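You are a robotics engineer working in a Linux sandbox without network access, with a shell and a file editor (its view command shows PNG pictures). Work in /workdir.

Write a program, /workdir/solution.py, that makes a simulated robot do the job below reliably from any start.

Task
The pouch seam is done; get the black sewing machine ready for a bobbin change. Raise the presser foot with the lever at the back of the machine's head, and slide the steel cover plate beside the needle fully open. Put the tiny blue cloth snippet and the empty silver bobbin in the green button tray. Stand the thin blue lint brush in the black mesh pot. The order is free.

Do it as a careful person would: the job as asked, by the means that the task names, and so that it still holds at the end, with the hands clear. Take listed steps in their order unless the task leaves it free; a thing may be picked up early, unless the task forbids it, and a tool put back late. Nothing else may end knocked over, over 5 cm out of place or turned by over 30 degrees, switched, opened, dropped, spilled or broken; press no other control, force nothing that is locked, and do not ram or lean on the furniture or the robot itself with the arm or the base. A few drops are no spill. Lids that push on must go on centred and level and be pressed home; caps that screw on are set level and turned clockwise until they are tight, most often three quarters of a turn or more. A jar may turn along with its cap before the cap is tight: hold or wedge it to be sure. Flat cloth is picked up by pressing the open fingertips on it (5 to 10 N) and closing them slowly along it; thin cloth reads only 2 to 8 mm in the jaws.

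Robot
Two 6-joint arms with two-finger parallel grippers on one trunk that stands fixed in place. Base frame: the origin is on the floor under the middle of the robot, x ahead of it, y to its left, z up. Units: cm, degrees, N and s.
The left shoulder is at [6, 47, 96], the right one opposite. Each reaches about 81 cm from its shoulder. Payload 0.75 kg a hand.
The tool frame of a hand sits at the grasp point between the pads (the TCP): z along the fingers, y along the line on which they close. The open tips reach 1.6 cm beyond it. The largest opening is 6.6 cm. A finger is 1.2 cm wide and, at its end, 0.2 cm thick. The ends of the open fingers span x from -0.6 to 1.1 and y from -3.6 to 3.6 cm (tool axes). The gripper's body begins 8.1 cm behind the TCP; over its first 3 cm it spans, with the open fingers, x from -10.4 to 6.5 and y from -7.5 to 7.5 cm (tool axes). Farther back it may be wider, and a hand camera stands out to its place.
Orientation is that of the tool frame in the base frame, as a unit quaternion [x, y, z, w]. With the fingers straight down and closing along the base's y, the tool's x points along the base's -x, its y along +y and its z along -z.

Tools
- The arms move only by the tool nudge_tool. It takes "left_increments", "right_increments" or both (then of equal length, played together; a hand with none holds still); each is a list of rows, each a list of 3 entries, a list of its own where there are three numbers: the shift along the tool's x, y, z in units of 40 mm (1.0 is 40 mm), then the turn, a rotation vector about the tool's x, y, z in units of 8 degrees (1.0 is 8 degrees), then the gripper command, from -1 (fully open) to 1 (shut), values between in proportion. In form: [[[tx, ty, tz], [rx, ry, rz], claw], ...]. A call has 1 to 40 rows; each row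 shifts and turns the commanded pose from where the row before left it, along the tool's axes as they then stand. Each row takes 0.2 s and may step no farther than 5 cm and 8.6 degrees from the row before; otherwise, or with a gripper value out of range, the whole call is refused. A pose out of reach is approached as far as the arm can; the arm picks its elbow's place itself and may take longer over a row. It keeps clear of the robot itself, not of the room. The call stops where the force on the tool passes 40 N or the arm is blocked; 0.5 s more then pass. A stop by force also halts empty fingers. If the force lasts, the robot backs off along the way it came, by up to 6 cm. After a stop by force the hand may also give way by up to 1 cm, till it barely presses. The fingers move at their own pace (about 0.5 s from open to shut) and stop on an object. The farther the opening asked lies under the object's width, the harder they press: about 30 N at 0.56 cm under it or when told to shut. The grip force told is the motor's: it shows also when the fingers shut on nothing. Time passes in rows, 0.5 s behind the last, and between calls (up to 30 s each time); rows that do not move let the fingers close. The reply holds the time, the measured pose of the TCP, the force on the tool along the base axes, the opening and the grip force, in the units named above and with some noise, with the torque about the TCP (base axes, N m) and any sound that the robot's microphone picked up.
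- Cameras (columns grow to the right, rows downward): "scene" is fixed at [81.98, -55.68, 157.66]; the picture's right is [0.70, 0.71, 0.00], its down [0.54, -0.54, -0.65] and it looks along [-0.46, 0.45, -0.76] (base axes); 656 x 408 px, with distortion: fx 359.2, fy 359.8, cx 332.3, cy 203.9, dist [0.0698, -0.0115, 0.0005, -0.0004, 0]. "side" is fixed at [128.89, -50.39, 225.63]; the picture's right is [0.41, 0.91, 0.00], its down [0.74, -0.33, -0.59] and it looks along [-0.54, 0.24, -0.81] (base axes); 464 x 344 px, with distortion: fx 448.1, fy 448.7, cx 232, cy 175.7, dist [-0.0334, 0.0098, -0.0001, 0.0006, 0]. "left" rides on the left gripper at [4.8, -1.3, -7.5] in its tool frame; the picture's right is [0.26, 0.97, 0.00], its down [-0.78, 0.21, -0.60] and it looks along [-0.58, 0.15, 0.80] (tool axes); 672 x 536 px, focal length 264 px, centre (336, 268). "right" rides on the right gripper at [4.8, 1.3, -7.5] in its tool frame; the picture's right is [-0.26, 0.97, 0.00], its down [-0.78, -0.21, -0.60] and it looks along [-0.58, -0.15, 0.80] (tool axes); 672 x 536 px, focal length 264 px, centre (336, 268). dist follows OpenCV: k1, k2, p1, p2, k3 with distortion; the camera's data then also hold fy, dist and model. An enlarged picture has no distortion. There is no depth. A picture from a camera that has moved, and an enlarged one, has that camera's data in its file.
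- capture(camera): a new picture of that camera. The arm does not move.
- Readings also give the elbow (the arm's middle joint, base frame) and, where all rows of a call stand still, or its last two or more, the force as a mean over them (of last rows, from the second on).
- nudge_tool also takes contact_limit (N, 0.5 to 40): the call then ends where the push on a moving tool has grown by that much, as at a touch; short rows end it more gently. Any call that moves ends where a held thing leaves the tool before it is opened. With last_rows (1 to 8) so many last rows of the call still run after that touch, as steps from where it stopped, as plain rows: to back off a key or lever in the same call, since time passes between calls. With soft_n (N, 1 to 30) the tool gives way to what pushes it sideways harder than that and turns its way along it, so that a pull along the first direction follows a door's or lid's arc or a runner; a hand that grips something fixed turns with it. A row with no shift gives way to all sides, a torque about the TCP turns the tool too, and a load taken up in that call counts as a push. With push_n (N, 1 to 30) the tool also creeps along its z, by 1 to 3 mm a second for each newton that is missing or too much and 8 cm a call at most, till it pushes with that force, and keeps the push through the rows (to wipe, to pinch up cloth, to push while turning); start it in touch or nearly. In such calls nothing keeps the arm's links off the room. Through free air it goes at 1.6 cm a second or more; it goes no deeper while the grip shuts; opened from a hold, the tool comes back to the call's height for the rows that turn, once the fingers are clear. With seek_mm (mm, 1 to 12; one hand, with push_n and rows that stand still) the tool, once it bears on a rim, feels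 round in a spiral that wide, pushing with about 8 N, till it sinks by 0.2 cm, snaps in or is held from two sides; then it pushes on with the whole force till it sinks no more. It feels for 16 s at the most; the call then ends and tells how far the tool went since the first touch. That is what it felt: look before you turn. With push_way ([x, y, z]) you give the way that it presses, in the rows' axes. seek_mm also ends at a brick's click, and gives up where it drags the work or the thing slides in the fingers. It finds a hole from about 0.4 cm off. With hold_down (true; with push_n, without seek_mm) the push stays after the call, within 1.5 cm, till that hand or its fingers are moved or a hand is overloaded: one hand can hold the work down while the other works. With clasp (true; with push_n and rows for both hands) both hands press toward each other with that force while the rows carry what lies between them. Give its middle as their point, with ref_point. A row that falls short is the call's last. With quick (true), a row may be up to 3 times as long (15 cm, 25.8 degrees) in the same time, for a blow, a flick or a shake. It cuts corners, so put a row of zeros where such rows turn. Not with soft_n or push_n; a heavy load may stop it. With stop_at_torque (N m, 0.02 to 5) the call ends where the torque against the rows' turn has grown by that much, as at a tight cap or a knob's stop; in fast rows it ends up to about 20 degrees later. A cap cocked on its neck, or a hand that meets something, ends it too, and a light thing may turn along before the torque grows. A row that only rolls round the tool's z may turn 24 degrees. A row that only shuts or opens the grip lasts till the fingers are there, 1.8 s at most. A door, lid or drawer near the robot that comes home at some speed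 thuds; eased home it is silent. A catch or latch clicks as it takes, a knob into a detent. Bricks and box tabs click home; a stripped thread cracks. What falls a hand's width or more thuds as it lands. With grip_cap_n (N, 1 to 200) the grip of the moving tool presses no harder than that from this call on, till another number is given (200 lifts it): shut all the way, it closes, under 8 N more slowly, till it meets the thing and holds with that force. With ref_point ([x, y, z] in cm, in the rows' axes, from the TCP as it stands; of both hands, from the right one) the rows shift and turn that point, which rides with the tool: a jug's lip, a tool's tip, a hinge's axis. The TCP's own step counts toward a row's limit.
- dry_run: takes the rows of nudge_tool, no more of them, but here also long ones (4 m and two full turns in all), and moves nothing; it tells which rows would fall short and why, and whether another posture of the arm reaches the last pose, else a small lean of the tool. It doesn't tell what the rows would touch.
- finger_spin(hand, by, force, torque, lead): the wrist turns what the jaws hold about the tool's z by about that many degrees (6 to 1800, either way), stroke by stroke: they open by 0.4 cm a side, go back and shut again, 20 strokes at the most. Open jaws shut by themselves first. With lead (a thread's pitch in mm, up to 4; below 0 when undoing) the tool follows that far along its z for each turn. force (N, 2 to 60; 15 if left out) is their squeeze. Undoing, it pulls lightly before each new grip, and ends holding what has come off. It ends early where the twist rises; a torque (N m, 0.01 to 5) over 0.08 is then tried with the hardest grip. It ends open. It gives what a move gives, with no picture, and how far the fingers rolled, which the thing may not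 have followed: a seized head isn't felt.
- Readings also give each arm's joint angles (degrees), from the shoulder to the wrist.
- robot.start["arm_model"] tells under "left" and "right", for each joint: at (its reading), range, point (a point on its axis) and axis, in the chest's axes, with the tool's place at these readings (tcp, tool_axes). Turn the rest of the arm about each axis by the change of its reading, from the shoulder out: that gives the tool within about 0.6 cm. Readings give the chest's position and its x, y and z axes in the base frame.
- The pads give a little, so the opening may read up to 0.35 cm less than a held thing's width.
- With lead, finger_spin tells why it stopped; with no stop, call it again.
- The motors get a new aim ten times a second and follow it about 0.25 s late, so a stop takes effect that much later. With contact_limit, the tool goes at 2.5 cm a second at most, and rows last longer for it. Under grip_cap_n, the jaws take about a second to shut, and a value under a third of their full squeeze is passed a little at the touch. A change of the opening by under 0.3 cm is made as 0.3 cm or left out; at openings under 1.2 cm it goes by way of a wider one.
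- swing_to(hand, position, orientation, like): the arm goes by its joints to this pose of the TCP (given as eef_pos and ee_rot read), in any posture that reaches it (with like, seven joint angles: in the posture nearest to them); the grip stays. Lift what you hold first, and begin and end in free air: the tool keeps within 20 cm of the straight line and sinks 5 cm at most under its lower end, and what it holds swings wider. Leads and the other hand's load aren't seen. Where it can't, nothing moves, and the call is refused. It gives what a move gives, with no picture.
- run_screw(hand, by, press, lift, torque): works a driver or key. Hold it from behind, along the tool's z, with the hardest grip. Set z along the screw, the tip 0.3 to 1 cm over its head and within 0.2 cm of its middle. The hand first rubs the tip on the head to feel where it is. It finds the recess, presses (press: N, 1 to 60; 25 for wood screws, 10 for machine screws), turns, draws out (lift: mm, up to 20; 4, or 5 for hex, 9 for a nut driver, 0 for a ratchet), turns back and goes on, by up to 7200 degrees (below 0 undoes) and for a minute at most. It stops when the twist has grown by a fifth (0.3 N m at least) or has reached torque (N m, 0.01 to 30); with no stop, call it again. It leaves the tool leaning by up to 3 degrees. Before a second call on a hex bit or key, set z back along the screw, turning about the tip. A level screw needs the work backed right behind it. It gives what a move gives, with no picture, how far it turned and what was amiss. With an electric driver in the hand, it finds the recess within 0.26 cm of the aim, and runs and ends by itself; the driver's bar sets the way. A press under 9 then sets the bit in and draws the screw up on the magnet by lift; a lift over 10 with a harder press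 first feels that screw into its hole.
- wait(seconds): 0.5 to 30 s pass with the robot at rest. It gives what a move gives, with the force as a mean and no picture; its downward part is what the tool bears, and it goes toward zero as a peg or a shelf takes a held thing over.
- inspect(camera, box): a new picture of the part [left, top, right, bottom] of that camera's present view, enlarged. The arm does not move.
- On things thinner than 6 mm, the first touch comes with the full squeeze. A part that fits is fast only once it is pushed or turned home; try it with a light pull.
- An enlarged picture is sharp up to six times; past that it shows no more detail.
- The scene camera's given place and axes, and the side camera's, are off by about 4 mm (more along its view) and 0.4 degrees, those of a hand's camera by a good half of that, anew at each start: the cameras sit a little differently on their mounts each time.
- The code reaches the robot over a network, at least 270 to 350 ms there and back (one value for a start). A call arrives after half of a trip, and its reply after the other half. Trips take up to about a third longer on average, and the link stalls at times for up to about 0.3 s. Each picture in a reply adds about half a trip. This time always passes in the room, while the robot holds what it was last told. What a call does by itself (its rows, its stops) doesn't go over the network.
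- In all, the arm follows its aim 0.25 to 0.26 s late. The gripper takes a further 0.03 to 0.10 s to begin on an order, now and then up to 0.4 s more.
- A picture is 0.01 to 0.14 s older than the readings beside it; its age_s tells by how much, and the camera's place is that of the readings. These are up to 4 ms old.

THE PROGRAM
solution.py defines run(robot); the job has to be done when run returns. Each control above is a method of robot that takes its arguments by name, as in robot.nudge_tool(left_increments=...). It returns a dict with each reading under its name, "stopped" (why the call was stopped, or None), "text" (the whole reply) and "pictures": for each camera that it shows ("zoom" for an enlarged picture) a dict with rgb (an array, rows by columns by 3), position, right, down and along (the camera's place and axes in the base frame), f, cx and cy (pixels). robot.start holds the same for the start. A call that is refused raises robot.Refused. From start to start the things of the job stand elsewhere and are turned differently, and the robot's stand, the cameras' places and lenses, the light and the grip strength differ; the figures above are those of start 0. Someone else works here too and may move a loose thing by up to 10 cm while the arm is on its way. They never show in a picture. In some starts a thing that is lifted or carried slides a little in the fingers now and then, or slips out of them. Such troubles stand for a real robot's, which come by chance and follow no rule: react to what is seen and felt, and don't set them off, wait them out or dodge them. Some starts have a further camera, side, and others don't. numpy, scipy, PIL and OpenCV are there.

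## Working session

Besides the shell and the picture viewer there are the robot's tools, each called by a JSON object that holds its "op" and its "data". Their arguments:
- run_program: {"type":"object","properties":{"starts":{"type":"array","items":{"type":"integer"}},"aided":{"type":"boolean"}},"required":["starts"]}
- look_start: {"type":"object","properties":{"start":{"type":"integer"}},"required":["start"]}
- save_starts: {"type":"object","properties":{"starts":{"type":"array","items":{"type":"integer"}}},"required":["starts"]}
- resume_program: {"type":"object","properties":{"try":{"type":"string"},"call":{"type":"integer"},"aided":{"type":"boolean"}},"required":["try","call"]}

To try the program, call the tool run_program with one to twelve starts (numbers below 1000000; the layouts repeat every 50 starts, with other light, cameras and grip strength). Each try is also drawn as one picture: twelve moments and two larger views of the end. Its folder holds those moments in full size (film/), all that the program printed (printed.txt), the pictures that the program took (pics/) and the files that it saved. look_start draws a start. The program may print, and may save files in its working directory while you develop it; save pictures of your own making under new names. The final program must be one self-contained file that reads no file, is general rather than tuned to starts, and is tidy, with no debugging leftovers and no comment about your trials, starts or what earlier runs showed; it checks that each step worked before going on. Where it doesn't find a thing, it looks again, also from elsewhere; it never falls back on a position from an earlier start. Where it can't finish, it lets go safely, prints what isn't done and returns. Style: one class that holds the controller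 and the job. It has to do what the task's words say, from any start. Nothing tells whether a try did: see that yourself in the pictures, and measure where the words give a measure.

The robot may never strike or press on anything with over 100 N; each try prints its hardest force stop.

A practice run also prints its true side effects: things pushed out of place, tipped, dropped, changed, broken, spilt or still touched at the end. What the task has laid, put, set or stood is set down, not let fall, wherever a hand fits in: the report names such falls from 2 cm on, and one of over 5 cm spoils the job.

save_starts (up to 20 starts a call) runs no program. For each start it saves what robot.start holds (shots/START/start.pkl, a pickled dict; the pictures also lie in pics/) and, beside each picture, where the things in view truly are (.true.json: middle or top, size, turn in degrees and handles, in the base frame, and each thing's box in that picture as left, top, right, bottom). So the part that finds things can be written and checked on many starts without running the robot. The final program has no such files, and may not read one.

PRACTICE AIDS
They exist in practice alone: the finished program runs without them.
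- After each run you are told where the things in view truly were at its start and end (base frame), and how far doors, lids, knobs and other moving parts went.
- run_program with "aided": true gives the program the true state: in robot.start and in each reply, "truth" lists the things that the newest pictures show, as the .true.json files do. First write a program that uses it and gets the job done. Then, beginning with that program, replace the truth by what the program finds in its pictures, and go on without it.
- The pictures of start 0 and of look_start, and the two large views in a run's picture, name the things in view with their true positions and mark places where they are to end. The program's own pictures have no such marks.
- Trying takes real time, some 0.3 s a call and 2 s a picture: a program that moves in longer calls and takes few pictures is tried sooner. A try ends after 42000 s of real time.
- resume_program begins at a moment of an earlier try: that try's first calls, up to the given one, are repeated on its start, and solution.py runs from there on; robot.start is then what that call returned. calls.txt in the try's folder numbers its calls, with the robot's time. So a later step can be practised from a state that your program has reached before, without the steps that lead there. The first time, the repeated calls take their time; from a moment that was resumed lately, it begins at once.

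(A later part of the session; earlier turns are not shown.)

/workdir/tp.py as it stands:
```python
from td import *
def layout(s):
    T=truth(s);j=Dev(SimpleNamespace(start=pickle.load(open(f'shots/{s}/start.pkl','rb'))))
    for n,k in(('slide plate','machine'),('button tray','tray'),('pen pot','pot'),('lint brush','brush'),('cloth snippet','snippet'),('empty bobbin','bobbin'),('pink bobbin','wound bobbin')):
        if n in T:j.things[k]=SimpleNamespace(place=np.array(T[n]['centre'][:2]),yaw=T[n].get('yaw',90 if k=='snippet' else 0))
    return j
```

```bash
cd /workdir; sed -n 1,420p final.py
```

```text
"""Gets the sewing machine ready for a bobbin change and tidies the table leaf beside it."""

import itertools
import math
from functools import partial
from types import SimpleNamespace

import cv2
import numpy as np
from scipy.optimize import least_squares
from scipy.spatial.transform import Rotation

STEPS = {"foot": "raise the presser foot", "plate": "slide the cover plate open", "snippet": "put the snippet in the tray",
         "bobbin": "put the empty bobbin in the tray", "brush": "stand the lint brush in the pot"}

# Lengths are in cm, angles in degrees.
TOP = 75.8
WORK_AREA = np.array([[22.0, -48.0], [76.0, 46.0]])
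FULL_OPENING = 6.6

# The things of the job.
TRAY_SIDE, TRAY_HEIGHT, BUTTON_TOP = 10.0, 2.6, TOP + 0.8
POT_RADIUS, POT_HEIGHT, POT_FLOOR = 4.0, 9.8, TOP + 0.4
BOBBIN_RADIUS, BOBBIN_HEIGHT = 1.0, 1.2
BRUSH_LENGTH, HANDLE_LENGTH, BRUSH_HEIGHT = 15.0, 11.3, 0.8

# The machine, from the middle of its shut cover plate: x across the bed, y toward the hand wheel.
BED_TOP = 76.0
BED_OUTLINE = [(-7.5 - 3.2j, -3.3 - 3.2j), (3.3 - 3.2j, 7.7 - 3.2j), (-8.8 - 2j, -8.8 + 12j), (9.05 - 2j, 9.05 + 20j)]
PLATE_OUTLINE = [(-3 - 3.15j, 3 - 3.15j), (-3.1 - 3j, -3.1 + 3j), (3.1 - 3j, 3.1 + 3j), (-3 + 3.2j, 3 + 3.2j)]
LEVER_PIVOT, LEVER_PADDLE, LEVER_SWING = np.array([-3.5, 4.7, 87.2]), np.array([-5.7, 4.7, 82.6]), 80.0
PLATE_LENGTH, PLATE_TRAVEL = 6.35, 5.2
LEAF_MIDDLE, LEAF_HALF = np.array([3.0, -31.0]), np.array([17.8, 22.3])

# For each thing to carry: the jaws' opening to take it, and the widths that they read on it.
OPENING = {"bobbin": 3.4, "snippet": 2.2, "brush": 3.0}
HELD_WIDTH = {"bobbin": (0.9, 2.5), "snippet": (0.03, 1.0), "brush": (0.45, 1.9)}
RETREAT = 7.0

# A tray whose outline fits less well than this is partly hidden, and its place is unsure.
CLEAR_FIT = 0.26

# In N. Folded cloth is held lightly, or it jumps away when it is let go.
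CLOTH_SQUEEZE, FULL_SQUEEZE = 7, 200

# Upright shapes to keep clear of: middle, half sides, rounding, top, and whether hollow.
SHAPES = {
    "machine": [((0, 6), (3.5, 3.8), 0, 96.5, False), ((-1.9, 2.4), (1.4, 1.3), 0, 87.6, False),
                ((-6, 4.7), (3, 0.6), 0, 89.3, False), ((0, 24), (5, 16), 0, 100, False)],
    "tray": [((0, 0), (4.1, 4.1), 1.0, TOP + TRAY_HEIGHT, True)],
    "pot": [((0, 0), (0, 0), POT_RADIUS, TOP + POT_HEIGHT, False)],
    "brush": [((0, 0), (BRUSH_LENGTH / 2, 0.7), 0, TOP + BRUSH_HEIGHT, False)],
    "filled pot": [((0, 0), (0, 0), 6.0, POT_FLOOR + BRUSH_LENGTH, False)],
    "snippet": [((0, 0), (1.2, 0), 0.4, TOP + 0.4, False)],
    "bobbin": [((0, 0), (0, 0), BOBBIN_RADIUS, TOP + BOBBIN_HEIGHT, False)],
    "wound bobbin": [((0, 0), (0, 0), BOBBIN_RADIUS, TOP + BOBBIN_HEIGHT, False)],
}

# From shoulder to wrist: up to where an arm moves and feels well, and how far it may stretch if it must.
EASY_SPAN, STRETCHED_SPAN = 58.0, 59.5

# Stances of the hands, high over the table: place, heading and lean.
WAYPOINT = {"left": ([24, 22, 110], -50), "right": ([32, -28, 106], 30)}
PARKED = {"left": ([12, 72, 112], 76), "right": ([24, -50, 110], -10)}
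OUTLOOKS = {
    "left": [([32, 8, 106], -50), ([32, 8, 106], 30), ([38, 0, 100], -50, 25), ([30, -2, 98], 0, 40),
             ([36, -2, 97], -10, 10), ([26, 6, 100], 10, 40), ([28, 18, 106], -70, -5)],
    "right": [([32, -24, 104], 20), ([38, -18, 96], -30), ([38, -18, 96], 115), ([50, -14, 96], 35, 30),
              ([44, -28, 96], 90, 35), ([42, -22, 96], -60, 30), ([36, -10, 104], 55, -10)],
}
SWEEP = [([x, y, 96], heading, 20) for x, y, heading in (
    (34, -32, 0), (46, -36, 10), (50, -22, 30), (34, -16, 20), (34, -6, 60), (48, -8, 45), (44, -20, -50), (44, -28, 100))]

# In the tool frame: the middle of the fingers' pads, where they take small things, and the middle and
# half width of their ends.
PAD, PINCH, TIP = (np.array([0.25, 0.0, z]) for z in (0.8, 1.15, 1.6))
TIP_HALF = 0.63

# How far each joint stays behind its command, for its friction.
FRICTION_LAG = np.array([0.13, 1.05, 0.55, 0.1, 0.35, 0.15])

# Expected size of an arm's errors: six joint offsets, three sags, then turn and shift of the
# hand camera on its mount, and of the map against the base.
ERROR_SPREAD = np.array([2, 2, 2, 4, 4, 4] + [0.6] * 3 + [0.25] * 6 + [0.35] * 3 + [0.7] * 3)


class BobbinChange:
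    def __init__(self, robot):
        self.robot = robot
        self.reading = robot.start
        self.arms = {hand: self.make_arm(hand) for hand in ("left", "right")}
        self.left, self.right = self.arms["left"], self.arms["right"]
        self.grid = self.make_grid(WORK_AREA[0] - 4, WORK_AREA[1] + 4, 0.1)
        self.map_detail = self.map_valid = None
        self.things = {}
        self.held = None
        self.missed = []
        self.tray_before = {}
        self.tray_spots = []
        self.pot_filled = False
        self.longest_span = EASY_SPAN

    # ------------------------------------------------------------ geometry

    @staticmethod
    def pose(place, axes=None):
        matrix = np.eye(4)
        matrix[:3, 3] = place
        if axes is not None:
            matrix[:3, :3] = axes
        return matrix

    @staticmethod
    def turn(axis, degrees):
        i, j = {"x": (1, 2), "y": (2, 0), "z": (0, 1)}[axis]
        c, s = math.cos(math.radians(degrees)), math.sin(math.radians(degrees))
        matrix = np.eye(3)
        matrix[i, i], matrix[i, j], matrix[j, i], matrix[j, j] = c, -s, s, c
        return matrix

    @staticmethod
    def carry(pose, points):
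        return np.asarray(points, float) @ pose[:3, :3].T + pose[:3, 3]

    @staticmethod
    def heading(vector):
        return math.degrees(math.atan2(vector[1], vector[0]))

    def shifted(self, pose, shift):
        return self.pose(pose[:3, 3] + shift, pose[:3, :3])

    def between(self, start, goal, share):
        spin = Rotation.from_matrix(start[:3, :3].T @ goal[:3, :3]).as_rotvec()
        return self.pose(start[:3, 3] + share * (goal - start)[:3, 3],
                         start[:3, :3] @ Rotation.from_rotvec(share * spin).as_matrix())

    @staticmethod
    def gap(start, goal):
        """Distance and angle between two poses."""
        cosine = (np.sum(start[:3, :3] * goal[:3, :3]) - 1) / 2
        return np.linalg.norm((goal - start)[:3, 3]), math.degrees(math.acos(np.clip(cosine, -1, 1)))

    def pointing(self, heading, lean=0.0, roll=0.0):
        """Tool axes: fingers leaning from straight down toward a heading, rolled about their own line."""
        return self.turn("z", heading) @ self.turn("y", 180 - lean) @ self.turn("z", roll)

    # ---------------------------------------------------------- kinematics

    def make_arm(self, hand):
        start = self.robot.start
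        model = start["arm_model"][hand]
        point = np.array(model["point"])
        upper = point[3] - point[1]
        tool = self.pose(np.add(start["chest position"], model["tcp"]), np.array(model["tool_axes"]).T)
        return SimpleNamespace(
            name=hand, side=np.sign(model["axis"][0][2]),
            shoulder=point[1] + start["chest position"],
            upper=np.linalg.norm(upper), fore=np.linalg.norm(point[5] - point[3]),
            palm=np.linalg.norm(model["tcp"] - point[5]),
            crank=math.degrees(math.atan2(math.hypot(*upper[:2]), upper[2])) - model["at"][1],
            limits=np.delete(model["range"], 2, axis=0),
            mount=np.linalg.inv(tool) @ self.stated_pose(start["pictures"][hand]),
            errors=np.zeros(len(ERROR_SPREAD)), fixes=[], lag=FRICTION_LAG.copy(), lead=np.zeros(6),
            excess=np.zeros(6), opening=min(start[hand + "_gripper_width"], FULL_OPENING))

    def links(self, arm, joints):
        """Elbow, wrist and tool pose at these joint angles."""
        waist, shoulder, elbow, twist, pitch, roll = joints
        base = self.turn("z", arm.side * waist)
        bend = arm.shoulder + arm.upper * (base @ self.turn("y", shoulder + arm.crank))[:, 2]
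        fore = base @ self.turn("y", shoulder + elbow)
        wrist = bend + arm.fore * fore[:, 2]
        axes = fore @ self.turn("z", arm.side * twist) @ self.turn("y", pitch) @ self.turn("z", arm.side * roll)
        return bend, wrist, self.pose(wrist + arm.palm * axes[:, 2], axes)

    def joints(self, arm, pose):
        """Joint angles for a tool pose, elbow up and wrist bent forward."""
        way = pose[:3, 3] - arm.palm * pose[:3, 2] - arm.shoulder
        span = min(np.linalg.norm(way), arm.upper + arm.fore - 1e-6)
        inner = [math.degrees(math.acos(min(1.0, (a * a + span * span - b * b) / (2 * a * span))))
                 for a, b in ((arm.upper, arm.fore), (arm.fore, arm.upper))]
        slope = math.degrees(math.atan2(math.hypot(*way[:2]), way[2]))
        waist, shoulder = self.heading(way), slope - inner[0] - arm.crank
        rest = (self.turn("z", waist) @ self.turn("y", slope + inner[1])).T @ pose[:3, :3]
        return np.array([arm.side * waist, shoulder, slope + inner[1] - shoulder,
                         arm.side * self.heading(rest[:2, 2]),
                         math.degrees(math.acos(np.clip(rest[2, 2], -1, 1))),
                         arm.side * self.heading([-rest[2, 0], rest[2, 1]])])

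    def joint_errors(self, arm, joints, errors):
        """Offsets of the joints, and their sag under the arm's weight."""
        _, shoulder, elbow, twist, pitch, _ = np.radians(joints)
        wrist = np.sin(shoulder + elbow) * np.cos(pitch) + np.cos(shoulder + elbow) * np.sin(pitch) * np.cos(twist)
        fore = np.sin(shoulder + elbow) + wrist / 3
        upper = np.sin(shoulder + math.radians(arm.crank)) + fore
        return errors[:6] + [0, errors[6] * upper / 2, errors[7] * fore, 0, errors[8] * wrist, 0]

    def small_pose(self, six):
        return self.pose(six[3:], Rotation.from_rotvec(six[:3], degrees=True).as_matrix())

    def map_offset(self, errors):
        middle = self.pose([*WORK_AREA.mean(axis=0), TOP])
        return middle @ self.small_pose(errors[15:21]) @ np.linalg.inv(middle)

    def true_pose(self, arm, read, errors=None):
        """Where the tool lies on the map when the motors read this pose."""
        errors = arm.errors if errors is None else errors
        joints = self.joints(arm, read)
        return self.map_offset(errors) @ self.links(arm, joints + self.joint_errors(arm, joints, errors))[2]

    def motor_joints(self, arm, pose):
        """Motor angles that bring the tool to this pose on the map."""
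        joints = self.joints(arm, np.linalg.inv(self.map_offset(arm.errors)) @ pose)
        return joints - self.joint_errors(arm, joints, arm.errors)

    def read_pose(self, arm):
        return self.pose(self.reading[arm.name + "_eef_pos"],
                         Rotation.from_quat(self.reading[arm.name + "_ee_rot"]).as_matrix())

    def where(self, arm):
        return self.true_pose(arm, self.read_pose(arm))

    def width(self, arm):
        return self.reading[arm.name + "_gripper_width"]

    # -------------------------------------------------------------- motion

    def rows(self, arm, path):
        """Rows that lead the commanded pose through a list of poses, from the first on."""
        rows, claw = [], self.claw(arm.opening)
        for here, goal in zip(path, path[1:]):
            shift = goal[:3, 3] - here[:3, 3]
            spin = Rotation.from_matrix(here[:3, :3].T @ goal[:3, :3]).as_rotvec(degrees=True)
            count = max(1, math.ceil(np.linalg.norm(shift) / 4.8), math.ceil(np.linalg.norm(spin) / 8.3))
            for i in range(count):
                axes = here[:3, :3] @ Rotation.from_rotvec(spin * i / count, degrees=True).as_matrix()
                rows.append([(axes.T @ shift / count / 4).tolist(), (spin / count / 8).tolist(), claw])
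        return rows

    @staticmethod
    def claw(opening):
        return float(np.clip(1 - 2 * opening / FULL_OPENING, -1, 1))

    def send(self, arm, rows, **options):
        """Plays rows; False if the robot stopped them."""
        for first in range(0, len(rows), 40):
            self.reading = self.robot.nudge_tool(**{arm.name + "_increments": rows[first:first + 40]}, **options)
            if self.reading["stopped"]:
                arm.lead[:] = arm.excess[:] = 0
                return False
        return True

    def follow(self, arm, postures, **options):
        """Moves through motor postures, each joint's command running ahead by the lag of its friction."""
        postures = [self.joints(arm, self.read_pose(arm)), *postures]
        leads = [arm.lead]
        for before, after in zip(postures, postures[1:]):
            leads.append(np.clip(leads[-1] + (after - before) / 0.06, -1, 1))
        path = [self.links(arm, posture + lead * arm.lag)[2] for posture, lead in zip(postures, leads)]
        arm.lead = leads[-1]
        if not self.send(arm, self.rows(arm, path), **options):
            return False
        if not options:
            short = postures[-1] - self.joints(arm, self.read_pose(arm))
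            arm.excess += short
            learned = arm.lag + 0.08 * (leads[-1] - leads[0]) * np.clip(short + 0.15 * arm.lag * -leads[-1], -1, 1)
            arm.lag = np.clip(learned, 0.3 * FRICTION_LAG, 1.6 * FRICTION_LAG)
        return True

    def ease_off(self, arm):
        """Takes back what the command has run ahead of a blocked arm, so that it doesn't spring when it comes free."""
        here = self.joints(arm, self.read_pose(arm))
        self.send(arm, self.rows(arm, [self.links(arm, here + share * arm.excess)[2] for share in (1, 0.5, 0)]))
        arm.excess[:] = 0

    def glide(self, arm, *poses, step=1.5, **options):
        """Moves in straight lines through poses on the map, this far in each row."""
        postures, here = [], self.where(arm)
        for goal in poses:
            count = max(1, math.ceil(np.divide(self.gap(here, goal), (step, 7)).max()))
            postures += [self.motor_joints(arm, self.between(here, goal, (i + 1) / count)) for i in range(count)]
            here = goal
        return self.follow(arm, postures, **options)

    def settle(self, arm, pose, within=0.12, step=1.0, tries=5):
        """Moves to a pose, and corrects what friction and sag leave; False if it is stopped or stays far off."""
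        for _ in range(tries):
            before = self.distance(arm, pose)
            if before < within:
                break
            if not self.glide(arm, pose, step=step) or self.distance(arm, pose) > max(0.9 * before, within + 0.9):
                return False
        return self.distance(arm, pose) < within + 0.6

    def distance(self, arm, pose):
        return self.gap(self.where(arm), pose)[0]

    def swing(self, arm, *poses):
        """Moves through poses on the map, evenly in the joints."""
        here, postures = self.joints(arm, self.read_pose(arm)), []
        for goal in (self.motor_joints(arm, pose) for pose in poses):
            way = np.linalg.norm(self.links(arm, goal)[2][:3, 3] - self.links(arm, here)[2][:3, 3])
            count = max(1, math.ceil(np.abs(goal - here).max() / 6), math.ceil(way / 3))
            postures += list(np.linspace(here, goal, count + 1)[1:])
            here = goal
        return self.follow(arm, postures)

    def jaws(self, arm, *openings, **options):
        """Takes the fingers through these openings, a row for each, and gives the width that they end at."""
        arm.opening = openings[-1]
        self.send(arm, [[[0, 0, 0], [0, 0, 0], self.claw(opening)] for opening in openings], **options)
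        return self.width(arm)
    # ------------------------------------------------------------ pictures

    def stated_pose(self, picture):
        left, _, right = np.linalg.svd(np.array([picture["right"], picture["down"], picture["along"]]).T)
        return self.pose(picture["position"], left @ right)

    def camera_pose(self, arm, read, errors=None):
        errors = arm.errors if errors is None else errors
        return self.true_pose(arm, read, errors) @ arm.mount @ self.small_pose(errors[9:15])

    def make_view(self, camera, picture):
        """A picture with its lens and its pose on the map."""
        lens = np.array([[picture["f"], 0, picture["cx"] - 0.5],
                         [0, picture.get("fy", picture["f"]), picture["cy"] - 0.5], [0, 0, 1]])
        view = SimpleNamespace(camera=camera, rgb=np.ascontiguousarray(picture["rgb"], np.uint8), lens=lens,
                               pose=self.stated_pose(picture), read=None)
        if camera in self.arms:
            arm = self.arms[camera]
            view.read = view.pose @ np.linalg.inv(arm.mount)
            view.pose = self.camera_pose(arm, view.read)
        return view

    def shoot(self, camera, box=None):
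        if box is None:
            return self.make_view(camera, self.robot.capture(camera=camera)["pictures"][camera])
        reply = self.robot.inspect(camera=camera, box=[int(round(edge)) for edge in box])
        return self.make_view(camera, reply["pictures"]["zoom"])

    def plain_view(self, camera):
        """The whole field of a camera as it stands now, without a new picture."""
        view = self.make_view(camera, self.robot.start["pictures"][camera])
        if camera in self.arms:
            view.pose = self.camera_pose(self.arms[camera], self.read_pose(self.arms[camera]))
        return view

    def project(self, view, points):
        local = self.carry(np.linalg.inv(view.pose), points) @ view.lens.T
        return local[..., :2] / np.maximum(local[..., 2:], 1e-3)

    def shows(self, view, points):
        pixels = self.project(view, points)
        return bool((pixels > 0).all() and (pixels < view.rgb.shape[1::-1]).all())

    def ground(self, view, pixels, height, pose=None):
        """Where the rays through these pixels meet a level plane."""
        pose = view.pose if pose is None else pose
        rays = np.c_[pixels, np.ones(len(pixels))] @ (pose[:3, :3] @ np.linalg.inv(view.lens)).T
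        return pose[:2, 3] + rays[:, :2] * (height - pose[2, 3]) / np.minimum(rays[:, 2:], -1e-3)

    @staticmethod
    def make_grid(low, high, cell):
        """A level raster: its rows run along x, its columns along y."""
        low = np.array(low, float)
        rows, columns = np.ceil((np.array(high) - low) / cell).astype(int) + 1
        return SimpleNamespace(low=low, cell=cell, shape=(rows, columns),
                               x=low[0] + cell * np.arange(rows)[:, None],
                               y=low[1] + cell * np.arange(columns)[None, :])

    def flatten(self, view, image, grid, height):
        """An image of a view as seen straight from above, true for things at this height."""
        cells = np.array([[0, grid.cell, grid.low[0]], [grid.cell, 0, grid.low[1]], [0, 0, height], [0, 0, 1]])
        warp = view.lens @ (np.linalg.inv(view.pose) @ cells)[:3]
        flat = cv2.warpPerspective(image, warp, grid.shape[::-1], flags=cv2.INTER_LINEAR | cv2.WARP_INVERSE_MAP)
        depth = warp[2, 0] * np.arange(grid.shape[1]) + warp[2, 1] * np.arange(grid.shape[0])[:, None] + warp[2, 2]
        flat[depth < 1] = 0
        return flat

    def covered(self, view, grid, height):
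        inside = np.zeros(view.rgb.shape[:2], np.float32)
        inside[2:-2, 2:-2] = 1
        return self.flatten(view, inside, grid, height) > 0.99

    def mosaic(self, camera, zoom=3.5):
        """One sharp view of the work area, joined from enlargements of a fixed camera."""
        plain = self.plain_view(camera)
        size = np.array(plain.rgb.shape[1::-1])
        area = self.make_grid(*WORK_AREA, 2.0)
        spots = np.stack(np.broadcast_arrays(area.x, area.y, TOP), axis=-1).reshape(-1, 3)
        pixels = self.project(plain, spots)
        pixels = pixels[((pixels > 0) & (pixels < size)).all(axis=1)]
        low, high = np.maximum(pixels.min(axis=0) - 8, 0), np.minimum(pixels.max(axis=0) + 8, size)
        tile = size / zoom
        counts = np.ceil((high - low) / (tile - 10)).astype(int)
        lens = np.array([[zoom, 0, -zoom * low[0]], [0, zoom, -zoom * low[1]], [0, 0, 1]]) @ plain.lens
        canvas = np.zeros((*np.ceil(zoom * (high - low)[::-1]).astype(int), 3), np.uint8)
        for index in np.ndindex(*counts):
            corner = np.minimum(low + (tile - 10) * index, size - tile)
            if not ((pixels > corner + 5) & (pixels < corner + tile - 5)).all(axis=1).any():
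                continue
            part = self.shoot(camera, [*corner, *(corner + tile)])
            warp = lens @ np.linalg.inv(part.lens)
            inside = cv2.warpPerspective(np.full(part.rgb.shape[:2], 255, np.uint8), warp, canvas.shape[1::-1]) == 255
            canvas[inside] = cv2.warpPerspective(part.rgb, warp, canvas.shape[1::-1])[inside]
        return SimpleNamespace(camera=camera, rgb=canvas, lens=lens, pose=plain.pose, read=None)

    # ------------------------------------------------- locating the hands

    @staticmethod
    def logs(rgb, blur=1.0):
        return np.log(cv2.GaussianBlur(rgb.astype(np.float32), (0, 0), blur) + 4).transpose(2, 0, 1)

    def woodiness(self, rgb):
        red, green, blue = self.logs(rgb)
        return (red - blue > 0.25) & (red - green > 0.1) & (red > 3.7)

    def goldness(self, rgb):
        red, green, blue = self.logs(rgb)
        return (green - blue > 0.4) & (red - green < 0.2) & (red - green > -0.1) & (green > 4.3)
```

```bash
cd /workdir; pkill -f t35.py; sed -n 420,800p final.py
```

```text
        return (green - blue > 0.4) & (red - green < 0.2) & (red - green > -0.1) & (green > 4.3)

    def grain(self, view, grid):
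        """The fine pattern of the table's wood and the machine's bed, and where it is valid."""
        rgb = self.flatten(view, cv2.GaussianBlur(view.rgb, (0, 0), 0.6), grid, TOP)
        valid = cv2.erode(self.woodiness(rgb).astype(np.uint8), np.ones((5, 5)))
        valid |= cv2.dilate(self.goldness(rgb).astype(np.uint8), np.ones((7, 7)))
        valid = (valid > 0) & self.covered(view, grid, TOP)
        if view.read is not None:
            x, y, z = view.pose[:3, 3]
            valid &= np.hypot(grid.x - x, grid.y - y) < 2.0 * (z - TOP) + 4
        weight = valid.astype(np.float32)

        def mean(image, spread):
            return cv2.GaussianBlur(image * weight, (0, 0), spread) / (cv2.GaussianBlur(weight, (0, 0), spread) + 1e-4)

        light = np.log(rgb.mean(axis=2, dtype=np.float32) + 5)
        detail = (mean(light, 1) - mean(light, 6)) * weight
        return detail / np.sqrt(mean(detail * detail, 6) + 0.008 ** 2), valid

    def match_patches(self, view, half, reach, most):
        """Correlation of patches of a hand's view with the map: their pixels, places and surfaces."""
        size = np.array(view.rgb.shape[1::-1])
        rim = self.ground(view, size * np.array([[0, 0], [1, 0], [1, 1], [0, 1]]), TOP)
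        span = 2.0 * (view.pose[2, 3] - TOP) + 4
        limits = np.array([np.maximum(rim.min(axis=0), view.pose[:2, 3] - span),
                           np.minimum(rim.max(axis=0), view.pose[:2, 3] + span)])
        first, last = np.clip(np.rint((limits - self.grid.low) / self.grid.cell), 0, self.grid.shape).astype(int)
        if (last - first).min() < 4 * half:
            return None
        grid = self.make_grid(*(self.grid.low + np.array([first, last - 2]) * self.grid.cell), self.grid.cell)
        detail, valid = self.grain(view, grid)
        window = (2 * half + 1,) * 2
        known = self.map_valid[first[0]:, first[1]:][:grid.shape[0], :grid.shape[1]]
        full = np.minimum(cv2.blur(valid.astype(np.float32), window), cv2.blur(known.astype(np.float32), window))
        full = full[half:-half, half:-half] > 0.45
        stride = max(half // 2, int(math.sqrt(full.sum() / most)))
        cells = np.argwhere(full[::stride, ::stride]) * stride
        if len(cells) < 12:
            return None
        padded, wide = np.pad(self.map_detail, reach), 2 * (half + reach) + 1
        surfaces = [cv2.matchTemplate(padded[first[0] + r:, first[1] + c:][:wide, :wide],
                                      detail[r:r + window[0], c:c + window[0]], cv2.TM_CCORR_NORMED)
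                    for r, c in cells]
        places = grid.low + (cells + half) * grid.cell
        return self.project(view, np.c_[places, np.full(len(places), TOP)]), places, np.nan_to_num(surfaces)

    def align_roughly(self, view, centre, spread):
        """Searches widely for the camera pose at which most patches fit the map."""
        reach = 60
        found = self.match_patches(view, 18, reach, 150)
        if found is None:
            return
        pixels, places, surfaces = found
        surfaces = np.array([cv2.dilate(np.maximum(surface, 0), np.ones((5, 5))) ** 2 for surface in surfaces])
        rays = np.c_[pixels, np.ones(len(pixels))] @ (view.pose[:3, :3] @ np.linalg.inv(view.lens)).T
        random, best = np.random.default_rng(0), np.zeros((1, 6))
        for count, scale in ((20000, 1), (4000, 0.3), (3000, 0.2), (3000, 0.12), (2000, 0.07)):
            tries = best[random.integers(len(best), size=count)] + random.normal(size=(count, 6)) * spread * scale
            turns = Rotation.from_rotvec(tries[:, :3], degrees=True).as_matrix()
            eyes = centre + turns @ (view.pose[:3, 3] - centre) + tries[:, 3:]
            ways = turns @ rays.T
            hits = eyes[:, :2, None] + ways[:, :2] * (TOP - eyes[:, 2, None, None]) / np.minimum(ways[:, 2:], -1e-3)
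            cells = np.clip(np.rint((hits - places.T) / self.grid.cell) + reach, 0, 2 * reach).astype(int)
            votes = surfaces[np.arange(len(places)), cells[:, 0], cells[:, 1]].mean(axis=1)
            best = tries[np.argsort(-votes)[:100]]
        view.pose = self.pose(centre) @ self.small_pose(best[0]) @ self.pose(-centre) @ view.pose

    def align_finely(self, view, centre, reach):
        """Fits the camera pose to the patches' peaks; gives its covariance and the share that agree."""
        found = self.match_patches(view, 16, reach, 300)
        if found is None:
            return None, 0.0
        pairs = []
        for pixel, place, surface in zip(*found):
            i, j = np.unravel_index(surface.argmax(), surface.shape)
            if surface[i, j] < 0.4 or min(i, j) == 0 or max(i, j) == 2 * reach:
                continue
            s = surface[i - 1:i + 2, j - 1:j + 2].astype(float)
            cross = (s[0, 2] + s[2, 0] - s[2, 2] - s[0, 0]) / 4
            curve = np.array([[2 * s[1, 1] - s[2, 1] - s[0, 1], cross], [cross, 2 * s[1, 1] - s[1, 2] - s[1, 0]]])
            sharp, ways = np.linalg.eigh(curve)
            if sharp[0] > 1e-6:
                rest = np.clip(np.linalg.solve(curve, [s[2, 1] - s[0, 1], s[1, 2] - s[1, 0]]) / 2, -1, 1)
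                pairs.append((pixel, place + (rest + [i - reach, j - reach]) * self.grid.cell,
                              (ways * np.sqrt(sharp / (1.05 - s[1, 1]))).T))
        if len(pairs) < 12:
            return None, 0.0
        pixels, places, weights = map(np.array, zip(*pairs))

        def moved(six):
            return self.pose(centre) @ self.small_pose(six) @ self.pose(-centre) @ view.pose

        def misfit(six):
            miss = (self.ground(view, pixels, TOP, moved(six)) - places) / self.grid.cell
            return np.r_[2 * np.einsum("nij,nj->ni", weights, miss).ravel(), six / [10, 10, 10, 3, 3, 3]]

        fit = least_squares(misfit, np.zeros(6), loss="cauchy")
        view.pose = moved(fit.x)
        agree = np.linalg.norm(fit.fun[:-6].reshape(-1, 2), axis=1) < 1.5
        return np.linalg.pinv(fit.jac.T @ fit.jac), agree.sum() / len(found[0])

    def locate(self, view):
        """Finds a hand's view on the map and refits that arm's errors; False if it doesn't match."""
        arm = self.arms[view.camera]
        guess, centre = self.camera_pose(arm, view.read), self.true_pose(arm, view.read)[:3, 3]
        spread = np.array([3.0, 3.0, 3.0, 0.6, 0.6, 0.6]) / (1 + len(arm.fixes) / 2)
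        for twist in (0, 6, -6) if len(arm.fixes) < 2 else (0,):
            view.pose = self.pose(centre) @ self.small_pose(np.array([0, 0, twist, 0, 0, 0])) @ self.pose(-centre) @ guess
            for _ in range(2 if not arm.fixes else 1 if len(arm.fixes) < 5 else 0):
                self.align_roughly(view, centre, spread)
            for reach in (10, 5, 4):
                covariance, share = self.align_finely(view, centre, reach)
            if share > 0.35:
                noise = 9 * covariance + np.diag([0.12, 0.12, 0.12, 0.06, 0.06, 0.06]) ** 2
                arm.fixes.append((view.read, view.pose, centre, np.linalg.inv(np.linalg.cholesky(noise))))
                self.fit_errors(arm)
                break
        view.pose = self.camera_pose(arm, view.read)
        return share > 0.35

    def fit_errors(self, arm):
        def misfit(errors):
            parts = [errors / ERROR_SPREAD]
            for read, seen, centre, weight in arm.fixes:
                miss = seen @ np.linalg.inv(self.camera_pose(arm, read, errors))
                spin = Rotation.from_matrix(miss[:3, :3]).as_rotvec(degrees=True)
                parts.append(weight @ np.r_[spin, self.carry(miss, centre) - centre])
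            return np.concatenate(parts)

        arm.errors = least_squares(misfit, arm.errors, loss="soft_l1", f_scale=1.5, x_scale=ERROR_SPREAD,
                                   ftol=1e-4, max_nfev=25).x

    # ------------------------------------------------------ finding things

    def edges(self, view, grid, height):
        """Directions of the edges at this height, as doubled angles; a clear edge has length one."""
        flat = cv2.GaussianBlur(np.log(self.flatten(view, view.rgb, grid, height) + np.float32(10)), (0, 0), 0.8)
        field = ((cv2.Sobel(flat, -1, 0, 1) + 1j * cv2.Sobel(flat, -1, 1, 0)) ** 2).sum(axis=2)
        return field / (np.abs(field) + 0.6) * cv2.erode(self.covered(view, grid, height).astype(np.uint8), np.ones((7, 7)))

    @staticmethod
    def outline_fit(field, grid, *lines):
        """For every cell, how well edges follow these lines (complex points) drawn round it."""
        half = int(max(np.abs(line).max() for line in lines) / grid.cell) + 2
        kernel = np.zeros((2 * half + 1,) * 2, np.complex64)
        for line in lines:
            cells = np.rint(line / grid.cell) + half * (1 + 1j)
            np.add.at(kernel, (cells.real.astype(int), cells.imag.astype(int)), -np.exp(2j * np.angle(np.gradient(line))))
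        kernel /= sum(map(len, lines))
        return sum(cv2.filter2D(part(field).astype(np.float32), -1, part(kernel), borderType=cv2.BORDER_CONSTANT)
                   for part in (np.real, np.imag))

    @staticmethod
    def circle(radius):
        return radius * np.exp(2j * np.pi * np.arange(360) / 360)

    @staticmethod
    def peaks(score, grid, least, apart):
        """Places where a score stands out, the best first."""
        tops = np.argwhere((score > least) & (score >= cv2.dilate(score, np.ones((int(apart / grid.cell) | 1,) * 2))))
        return [(grid.low + cell * grid.cell, score[tuple(cell)])
                for cell in sorted(tops, key=lambda cell: -score[tuple(cell)])]

    def colours(self, view, points):
        """Logarithms of the colours at which a view shows these points."""
        pixels = self.project(view, points).reshape(1, -1, 2).astype(np.float32)
        return np.log(cv2.remap(view.rgb, pixels, None, cv2.INTER_LINEAR)[0] + 4.0)

    def ring(self, view, place, radius, height):
        line = self.circle(radius)[::5]
        return self.colours(view, np.c_[place[0] + line.real, place[1] + line.imag, np.full(len(line), height)])

    @staticmethod
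    def patches(mask, grid):
        """Place, direction and size of each patch of a mask."""
        found = []
        for contour in cv2.findContours(mask.astype(np.uint8), cv2.RETR_EXTERNAL, cv2.CHAIN_APPROX_NONE)[0]:
            middle, sides, angle = cv2.minAreaRect(contour[:, 0, ::-1].copy())
            found.append(SimpleNamespace(
                place=grid.low + np.array(middle) * grid.cell, yaw=angle + 90 * (sides[1] > sides[0]),
                length=(max(sides) + 1) * grid.cell, breadth=(min(sides) + 1) * grid.cell,
                area=(cv2.contourArea(contour) + len(contour) / 2) * grid.cell ** 2))
        return sorted(found, key=lambda patch: -patch.area)

    def footprint(self, view, grid, mask, height):
        """A mask of a view as seen from above, for things at this height over the table."""
        flat = self.flatten(view, mask.astype(np.float32), grid, TOP + height) > 0.5
        return cv2.morphologyEx(flat.astype(np.uint8), cv2.MORPH_CLOSE, np.ones((3, 3)))

    def inside(self, place, name, half_sides):
        """Whether a place lies within a rectangle round a known thing."""
        if name not in self.things:
            return False
        thing = self.things[name]
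        return bool((np.abs((place - thing.place) @ self.turn("z", thing.yaw)[:2, :2]) < half_sides).all())

    def frame(self, thing, height=0.0):
        return self.pose([*thing.place, height], self.turn("z", thing.yaw))

    def turned_fit(self, field, grid, outline, yaws):
        """The place and turn at which an outline of straight pieces fits the edges best."""
        lines = [np.linspace(start, end, int(abs(end - start) * 10)) for start, end in outline]
        best = SimpleNamespace(score=0.0)
        for yaw in yaws:
            score = self.outline_fit(field, grid, *(line * np.exp(1j * math.radians(yaw)) for line in lines))
            if score.max() > best.score:
                cell = np.array(np.unravel_index(score.argmax(), score.shape))
                best = SimpleNamespace(place=grid.low + cell * grid.cell, yaw=yaw, score=score.max())
        return best

    def see_machine(self, views):
        """The middle of the shut cover plate, from the outline of the machine's bed."""
        grid = self.make_grid(*WORK_AREA, 0.1)
        field = sum(self.edges(view, grid, BED_TOP) for view in views)
        field /= np.maximum(sum(self.covered(view, grid, BED_TOP) for view in views), 1)
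        machine = self.turned_fit(field, grid, BED_OUTLINE + PLATE_OUTLINE, range(-10, 11))
        return machine if machine.score > 0.28 else None

    def see_plate(self, view):
        """How far the cover plate stands open, from the edges across its track; None if they don't show."""
        cell = 0.05
        across, along = np.linspace(-2.7, 2.7, 19), np.arange(4.0, -9.5, -cell)
        track = self.carry(self.frame(self.things["machine"]), [[x, y, BED_TOP] for x in across for y in along])
        colours = cv2.GaussianBlur(self.colours(view, track).reshape(len(across), len(along), 3), (7, 1), 1.2)
        steps = np.quantile(np.linalg.norm(np.gradient(colours, axis=1), axis=2), 0.35, axis=0)
        edge = steps / (steps + 0.06)
        length = round(PLATE_LENGTH / cell)
        score, travel = max(
            (edge[seam] + edge[seam + gap] + edge[seam + gap + length] - 2 * edge[seam + gap:][8:length - 8].max(), gap * cell)
            for seam in range(9, 24) for gap in range(round(PLATE_TRAVEL / cell) + 6))
        return travel if score > 1.0 else None

    def see_tray(self, view, grid):
        red, green, blue = self.logs(view.rgb)
        teal = (green - red > 0.25) & (blue - red > 0.1) & (green - blue > -0.15) & (green > 3.0)
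        sides = [((half - 4j) * 1j ** k, (half + 4j) * 1j ** k) for half in (TRAY_SIDE / 2, TRAY_SIDE / 2 - 0.25)
                 for k in range(4)]
        for patch in self.patches(self.footprint(view, grid, teal, TRAY_HEIGHT / 2), grid)[:2]:
            if patch.area > 12 and patch.breadth > 3:
                near = self.make_grid(patch.place - 10, patch.place + 10, 0.1)
                field = sum(self.edges(view, near, TOP + height) / 2
                            * cv2.dilate(self.footprint(view, near, teal, height), np.ones((5, 5)))
                            for height in (0.5, TRAY_HEIGHT))
                tray = self.turned_fit(field, near, sides, range(0, 90, 3))
                if tray.score > 0.1:
                    return tray
        return None

    def see_pot(self, view, grid):
        rim = self.outline_fit(self.edges(view, grid, TOP + POT_HEIGHT), grid,
                               self.circle(POT_RADIUS), self.circle(POT_RADIUS - 0.3))
        foot = self.outline_fit(self.edges(view, grid, TOP + 0.3), grid, self.circle(POT_RADIUS))
        for place, score in self.peaks((rim + foot) / 2, grid, 0.33, 4):
            return SimpleNamespace(place=place, yaw=0.0, score=score)
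        return None

    def blueness(self, rgb):
        """Where a picture is blue; less of it shows where the blue is overexposed."""
        red, green, blue = self.logs(rgb, 0.7)
        clipped = np.clip(2 * (blue - 5.46), 0, 0.16)
        return (blue - red > 0.45 - clipped) & (blue - green > 0.25 - clipped) & (blue > 3.4)

    def see_brush(self, view, grid):
        """The brush by its blue handle; its yaw points to the bristles."""
        blue = self.footprint(view, grid, self.blueness(view.rgb), BRUSH_HEIGHT / 2)
        thick = cv2.morphologyEx(blue, cv2.MORPH_OPEN, cv2.getStructuringElement(cv2.MORPH_ELLIPSE, (9, 9)))
        for handle in self.patches(thick, grid) + self.patches(blue, grid):
            if abs(handle.length - HANDLE_LENGTH) > 0.9 or handle.breadth > 2.2 or self.behind_pot(view, handle.place):
                continue
            ends = []
            for yaw in (handle.yaw, handle.yaw + 180):
                way = self.turn("z", yaw)[:2, 0]
                places = [handle.place + (HANDLE_LENGTH / 2 + beyond) * way for beyond in (0.8, 2.6, 3.1)]
                ferrule, bristles = (self.ring(view, place, 0.3, TOP + 0.7).mean(axis=0) for place in places[:2])
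                likeness = min(ferrule.mean() - bristles.mean(), 1) - np.ptp(ferrule) - np.ptp(bristles)
                if not self.shows(view, [*places[2], TOP + 0.7]):
                    likeness = -0.4
                ends.append(SimpleNamespace(place=handle.place + (BRUSH_LENGTH - HANDLE_LENGTH) / 2 * way, yaw=yaw,
                                            score=likeness))
            if abs(ends[0].score - ends[1].score) > 0.4:
                return max(ends, key=lambda end: end.score)
        return None

    def on_wood(self, view, place, radius):
        """Whether a view shows the table's top round a place."""
        red, green, blue = self.ring(view, place, radius, TOP).T
        whole = self.shows(view, [[place[0] + x, place[1] + y, TOP] for x in (-1.5, 1.5) for y in (-1.5, 1.5)])
        return whole and ((red - blue > 0.08) & (red > green)).mean() > 0.45

    def see_snippet(self, view, grid):
        blue = self.footprint(view, grid, self.blueness(view.rgb), 0.2)
        if "brush" in self.things:
            half = np.array([[1, 1], [1, -1], [-1, -1], [-1, 1]]) * [BRUSH_LENGTH / 2 + 0.4, 0.95]
            corners = self.carry(self.frame(self.things["brush"]), np.c_[half, np.zeros(4)])[:, :2]
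            cv2.fillConvexPoly(blue, np.rint((corners - grid.low) / grid.cell)[:, ::-1].astype(np.int32), 0)
        for patch in self.patches(blue, grid):
            if (patch.length < 4.2 and patch.breadth > 0.45 and 0.4 < patch.area < 3.6
                    and not self.inside(patch.place, "tray", TRAY_SIDE / 2) and self.on_wood(view, patch.place, 2.2)
                    and not self.behind_pot(view, patch.place)):
                return patch
        return None

    def behind_pot(self, view, place):
        """Whether the brush that stands in the pot may be what a view shows at a place."""
        if not self.pot_filled:
            return False
        ray = np.linspace([*place, TOP], view.pose[:3, 3], 200)
        ray = ray[ray[:, 2] < POT_FLOOR + BRUSH_LENGTH]
        reach = np.maximum(POT_RADIUS, 0.6 * (ray[:, 2] - TOP))
        return bool((np.linalg.norm(ray[:, :2] - self.things["pot"].place, axis=1) < reach).any())

    def flanges(self, view, grid, height, least):
        """Places of discs with a hole in the middle, as big as a bobbin's."""
        field = self.edges(view, grid, height)
        score = np.minimum(self.outline_fit(field, grid, self.circle(BOBBIN_RADIUS)),
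                           self.outline_fit(field, grid, self.circle(0.28)))
        return self.peaks(score, grid, least, 3.4)

    def see_bobbins(self, view, grid):
        """Bobbins on the table, each with the share of its side that shows thread; None if seen from straight above."""
        found = []
        for place, score in self.flanges(view, grid, TOP + BOBBIN_HEIGHT, 0.58):
            if self.inside(place, "tray", TRAY_SIDE / 2) or self.inside(place - [0, 15], "machine", [13, 19]):
                continue
            way = view.pose[:3, 3] - [*place, TOP]
            red, green, blue = self.colours(view, [
                [*(place + 0.8 * self.turn("z", self.heading(way) + aside)[:2, 0]), TOP + height]
                for aside in range(-50, 51, 10) for height in (0.2, 0.35, 0.5, 0.65)]).T
            thread = ((red - green > 0.25) & (blue - green > 0.05)).mean()
            slanted = np.hypot(*way[:2]) > 0.4 * way[2]
            found.append(SimpleNamespace(place=place, yaw=0.0, score=score,
                                         thread=thread if slanted or thread > 0.2 else None))
        return found

    def see_tipped_bobbin(self, view, grid):
        """A bobbin on its side: a small clump of edges, grey in places, with bare wood all round."""
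        edges = np.abs(self.edges(view, grid, TOP + BOBBIN_RADIUS)).astype(np.float32)
        offsets = np.hypot(*np.mgrid[-26:27, -26:27]) * grid.cell
        inner, outer = offsets < 1.2, (offsets > 1.9) & (offsets < 2.6)
        score = cv2.filter2D(edges, -1, inner / inner.sum() - 2 * outer / outer.sum(), borderType=cv2.BORDER_CONSTANT)
        wood = self.footprint(view, grid, self.woodiness(view.rgb), 0.5).astype(np.float32)
        score *= cv2.filter2D(wood, -1, outer / outer.sum(), borderType=cv2.BORDER_CONSTANT) > 0.93
        for place, _ in self.peaks(score, grid, 0.4, 4):
            red, _, blue = np.concatenate([self.ring(view, place, radius, TOP + BOBBIN_RADIUS) for radius in (0.2, 0.6)]).T
            taken = any(self.inside(place, name, 2.5) for name in ("pot", "wound bobbin", "snippet"))
            if (np.abs(red - blue) < 0.3).mean() > 0.2 and not (taken or self.inside(place - [0, 15], "machine", [15, 25])):
                return SimpleNamespace(place=place, yaw=0.0)
        return None

    def in_tray(self, name):
        """Whether the newest view of the tray shows the bobbin, or blue cloth that an earlier one lacks."""
        if name in self.things or name not in self.tray_before:
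            return False
        tray, before = self.things["tray"], self.tray_before[name]
        grid, old_grid = (self.make_grid(seen.place - 7, seen.place + 7, 0.1) for seen in (tray, before))
        if name == "bobbin":
            places = [place for height in (0.6, 1.2) for place, _ in self.flanges(tray.view, grid, BUTTON_TOP + height, 0.55)]
        else:
            blue, old = (self.footprint(view, cells, self.blueness(view.rgb), BUTTON_TOP - TOP)[:140, :140]
                         for view, cells in ((tray.view, grid), (before.view, old_grid)))
            places = [patch.place for patch in self.patches(blue > cv2.dilate(old, np.ones((7, 7))), grid) if patch.area > 0.2]
        return any(self.inside(place, "tray", TRAY_SIDE / 2 - 0.4) for place in places)

    def in_pot(self, views):
        """Whether the views agree on a blue handle that rises from the pot's floor to its rim."""
        disc = np.array([cell for cell in itertools.product(np.arange(-3.6, 3.7, 0.4), repeat=2) if math.hypot(*cell) < 3.7])
        rise = np.linspace(0.1, 0.95, 10)[:, None, None, None]
        places = self.things["pot"].place + (1 - rise) * disc[:, None] + rise * disc[None]
        lines = np.concatenate([places, np.broadcast_to(POT_FLOOR + rise * 8.5, places[..., :1].shape)], axis=-1)
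        shares = []
        for view in views:
            slack = int(view.lens[0, 0] / np.linalg.norm(view.pose[:3, 3] - lines[5, 0, 0])) | 1
            blue = cv2.dilate(self.blueness(view.rgb).astype(np.uint8), np.ones((slack, slack)))
            pixels = self.project(view, lines).reshape(len(rise) * len(disc), -1, 2).astype(np.float32)
            shares.append(cv2.remap(blue, pixels, None, cv2.INTER_NEAREST).reshape(len(rise), -1).mean(axis=0))
        return np.min(shares, axis=0).max() >= 0.6

    def note(self, view):
        """Takes in the loose things that a view shows, and gives their names."""
        if view is None:
```

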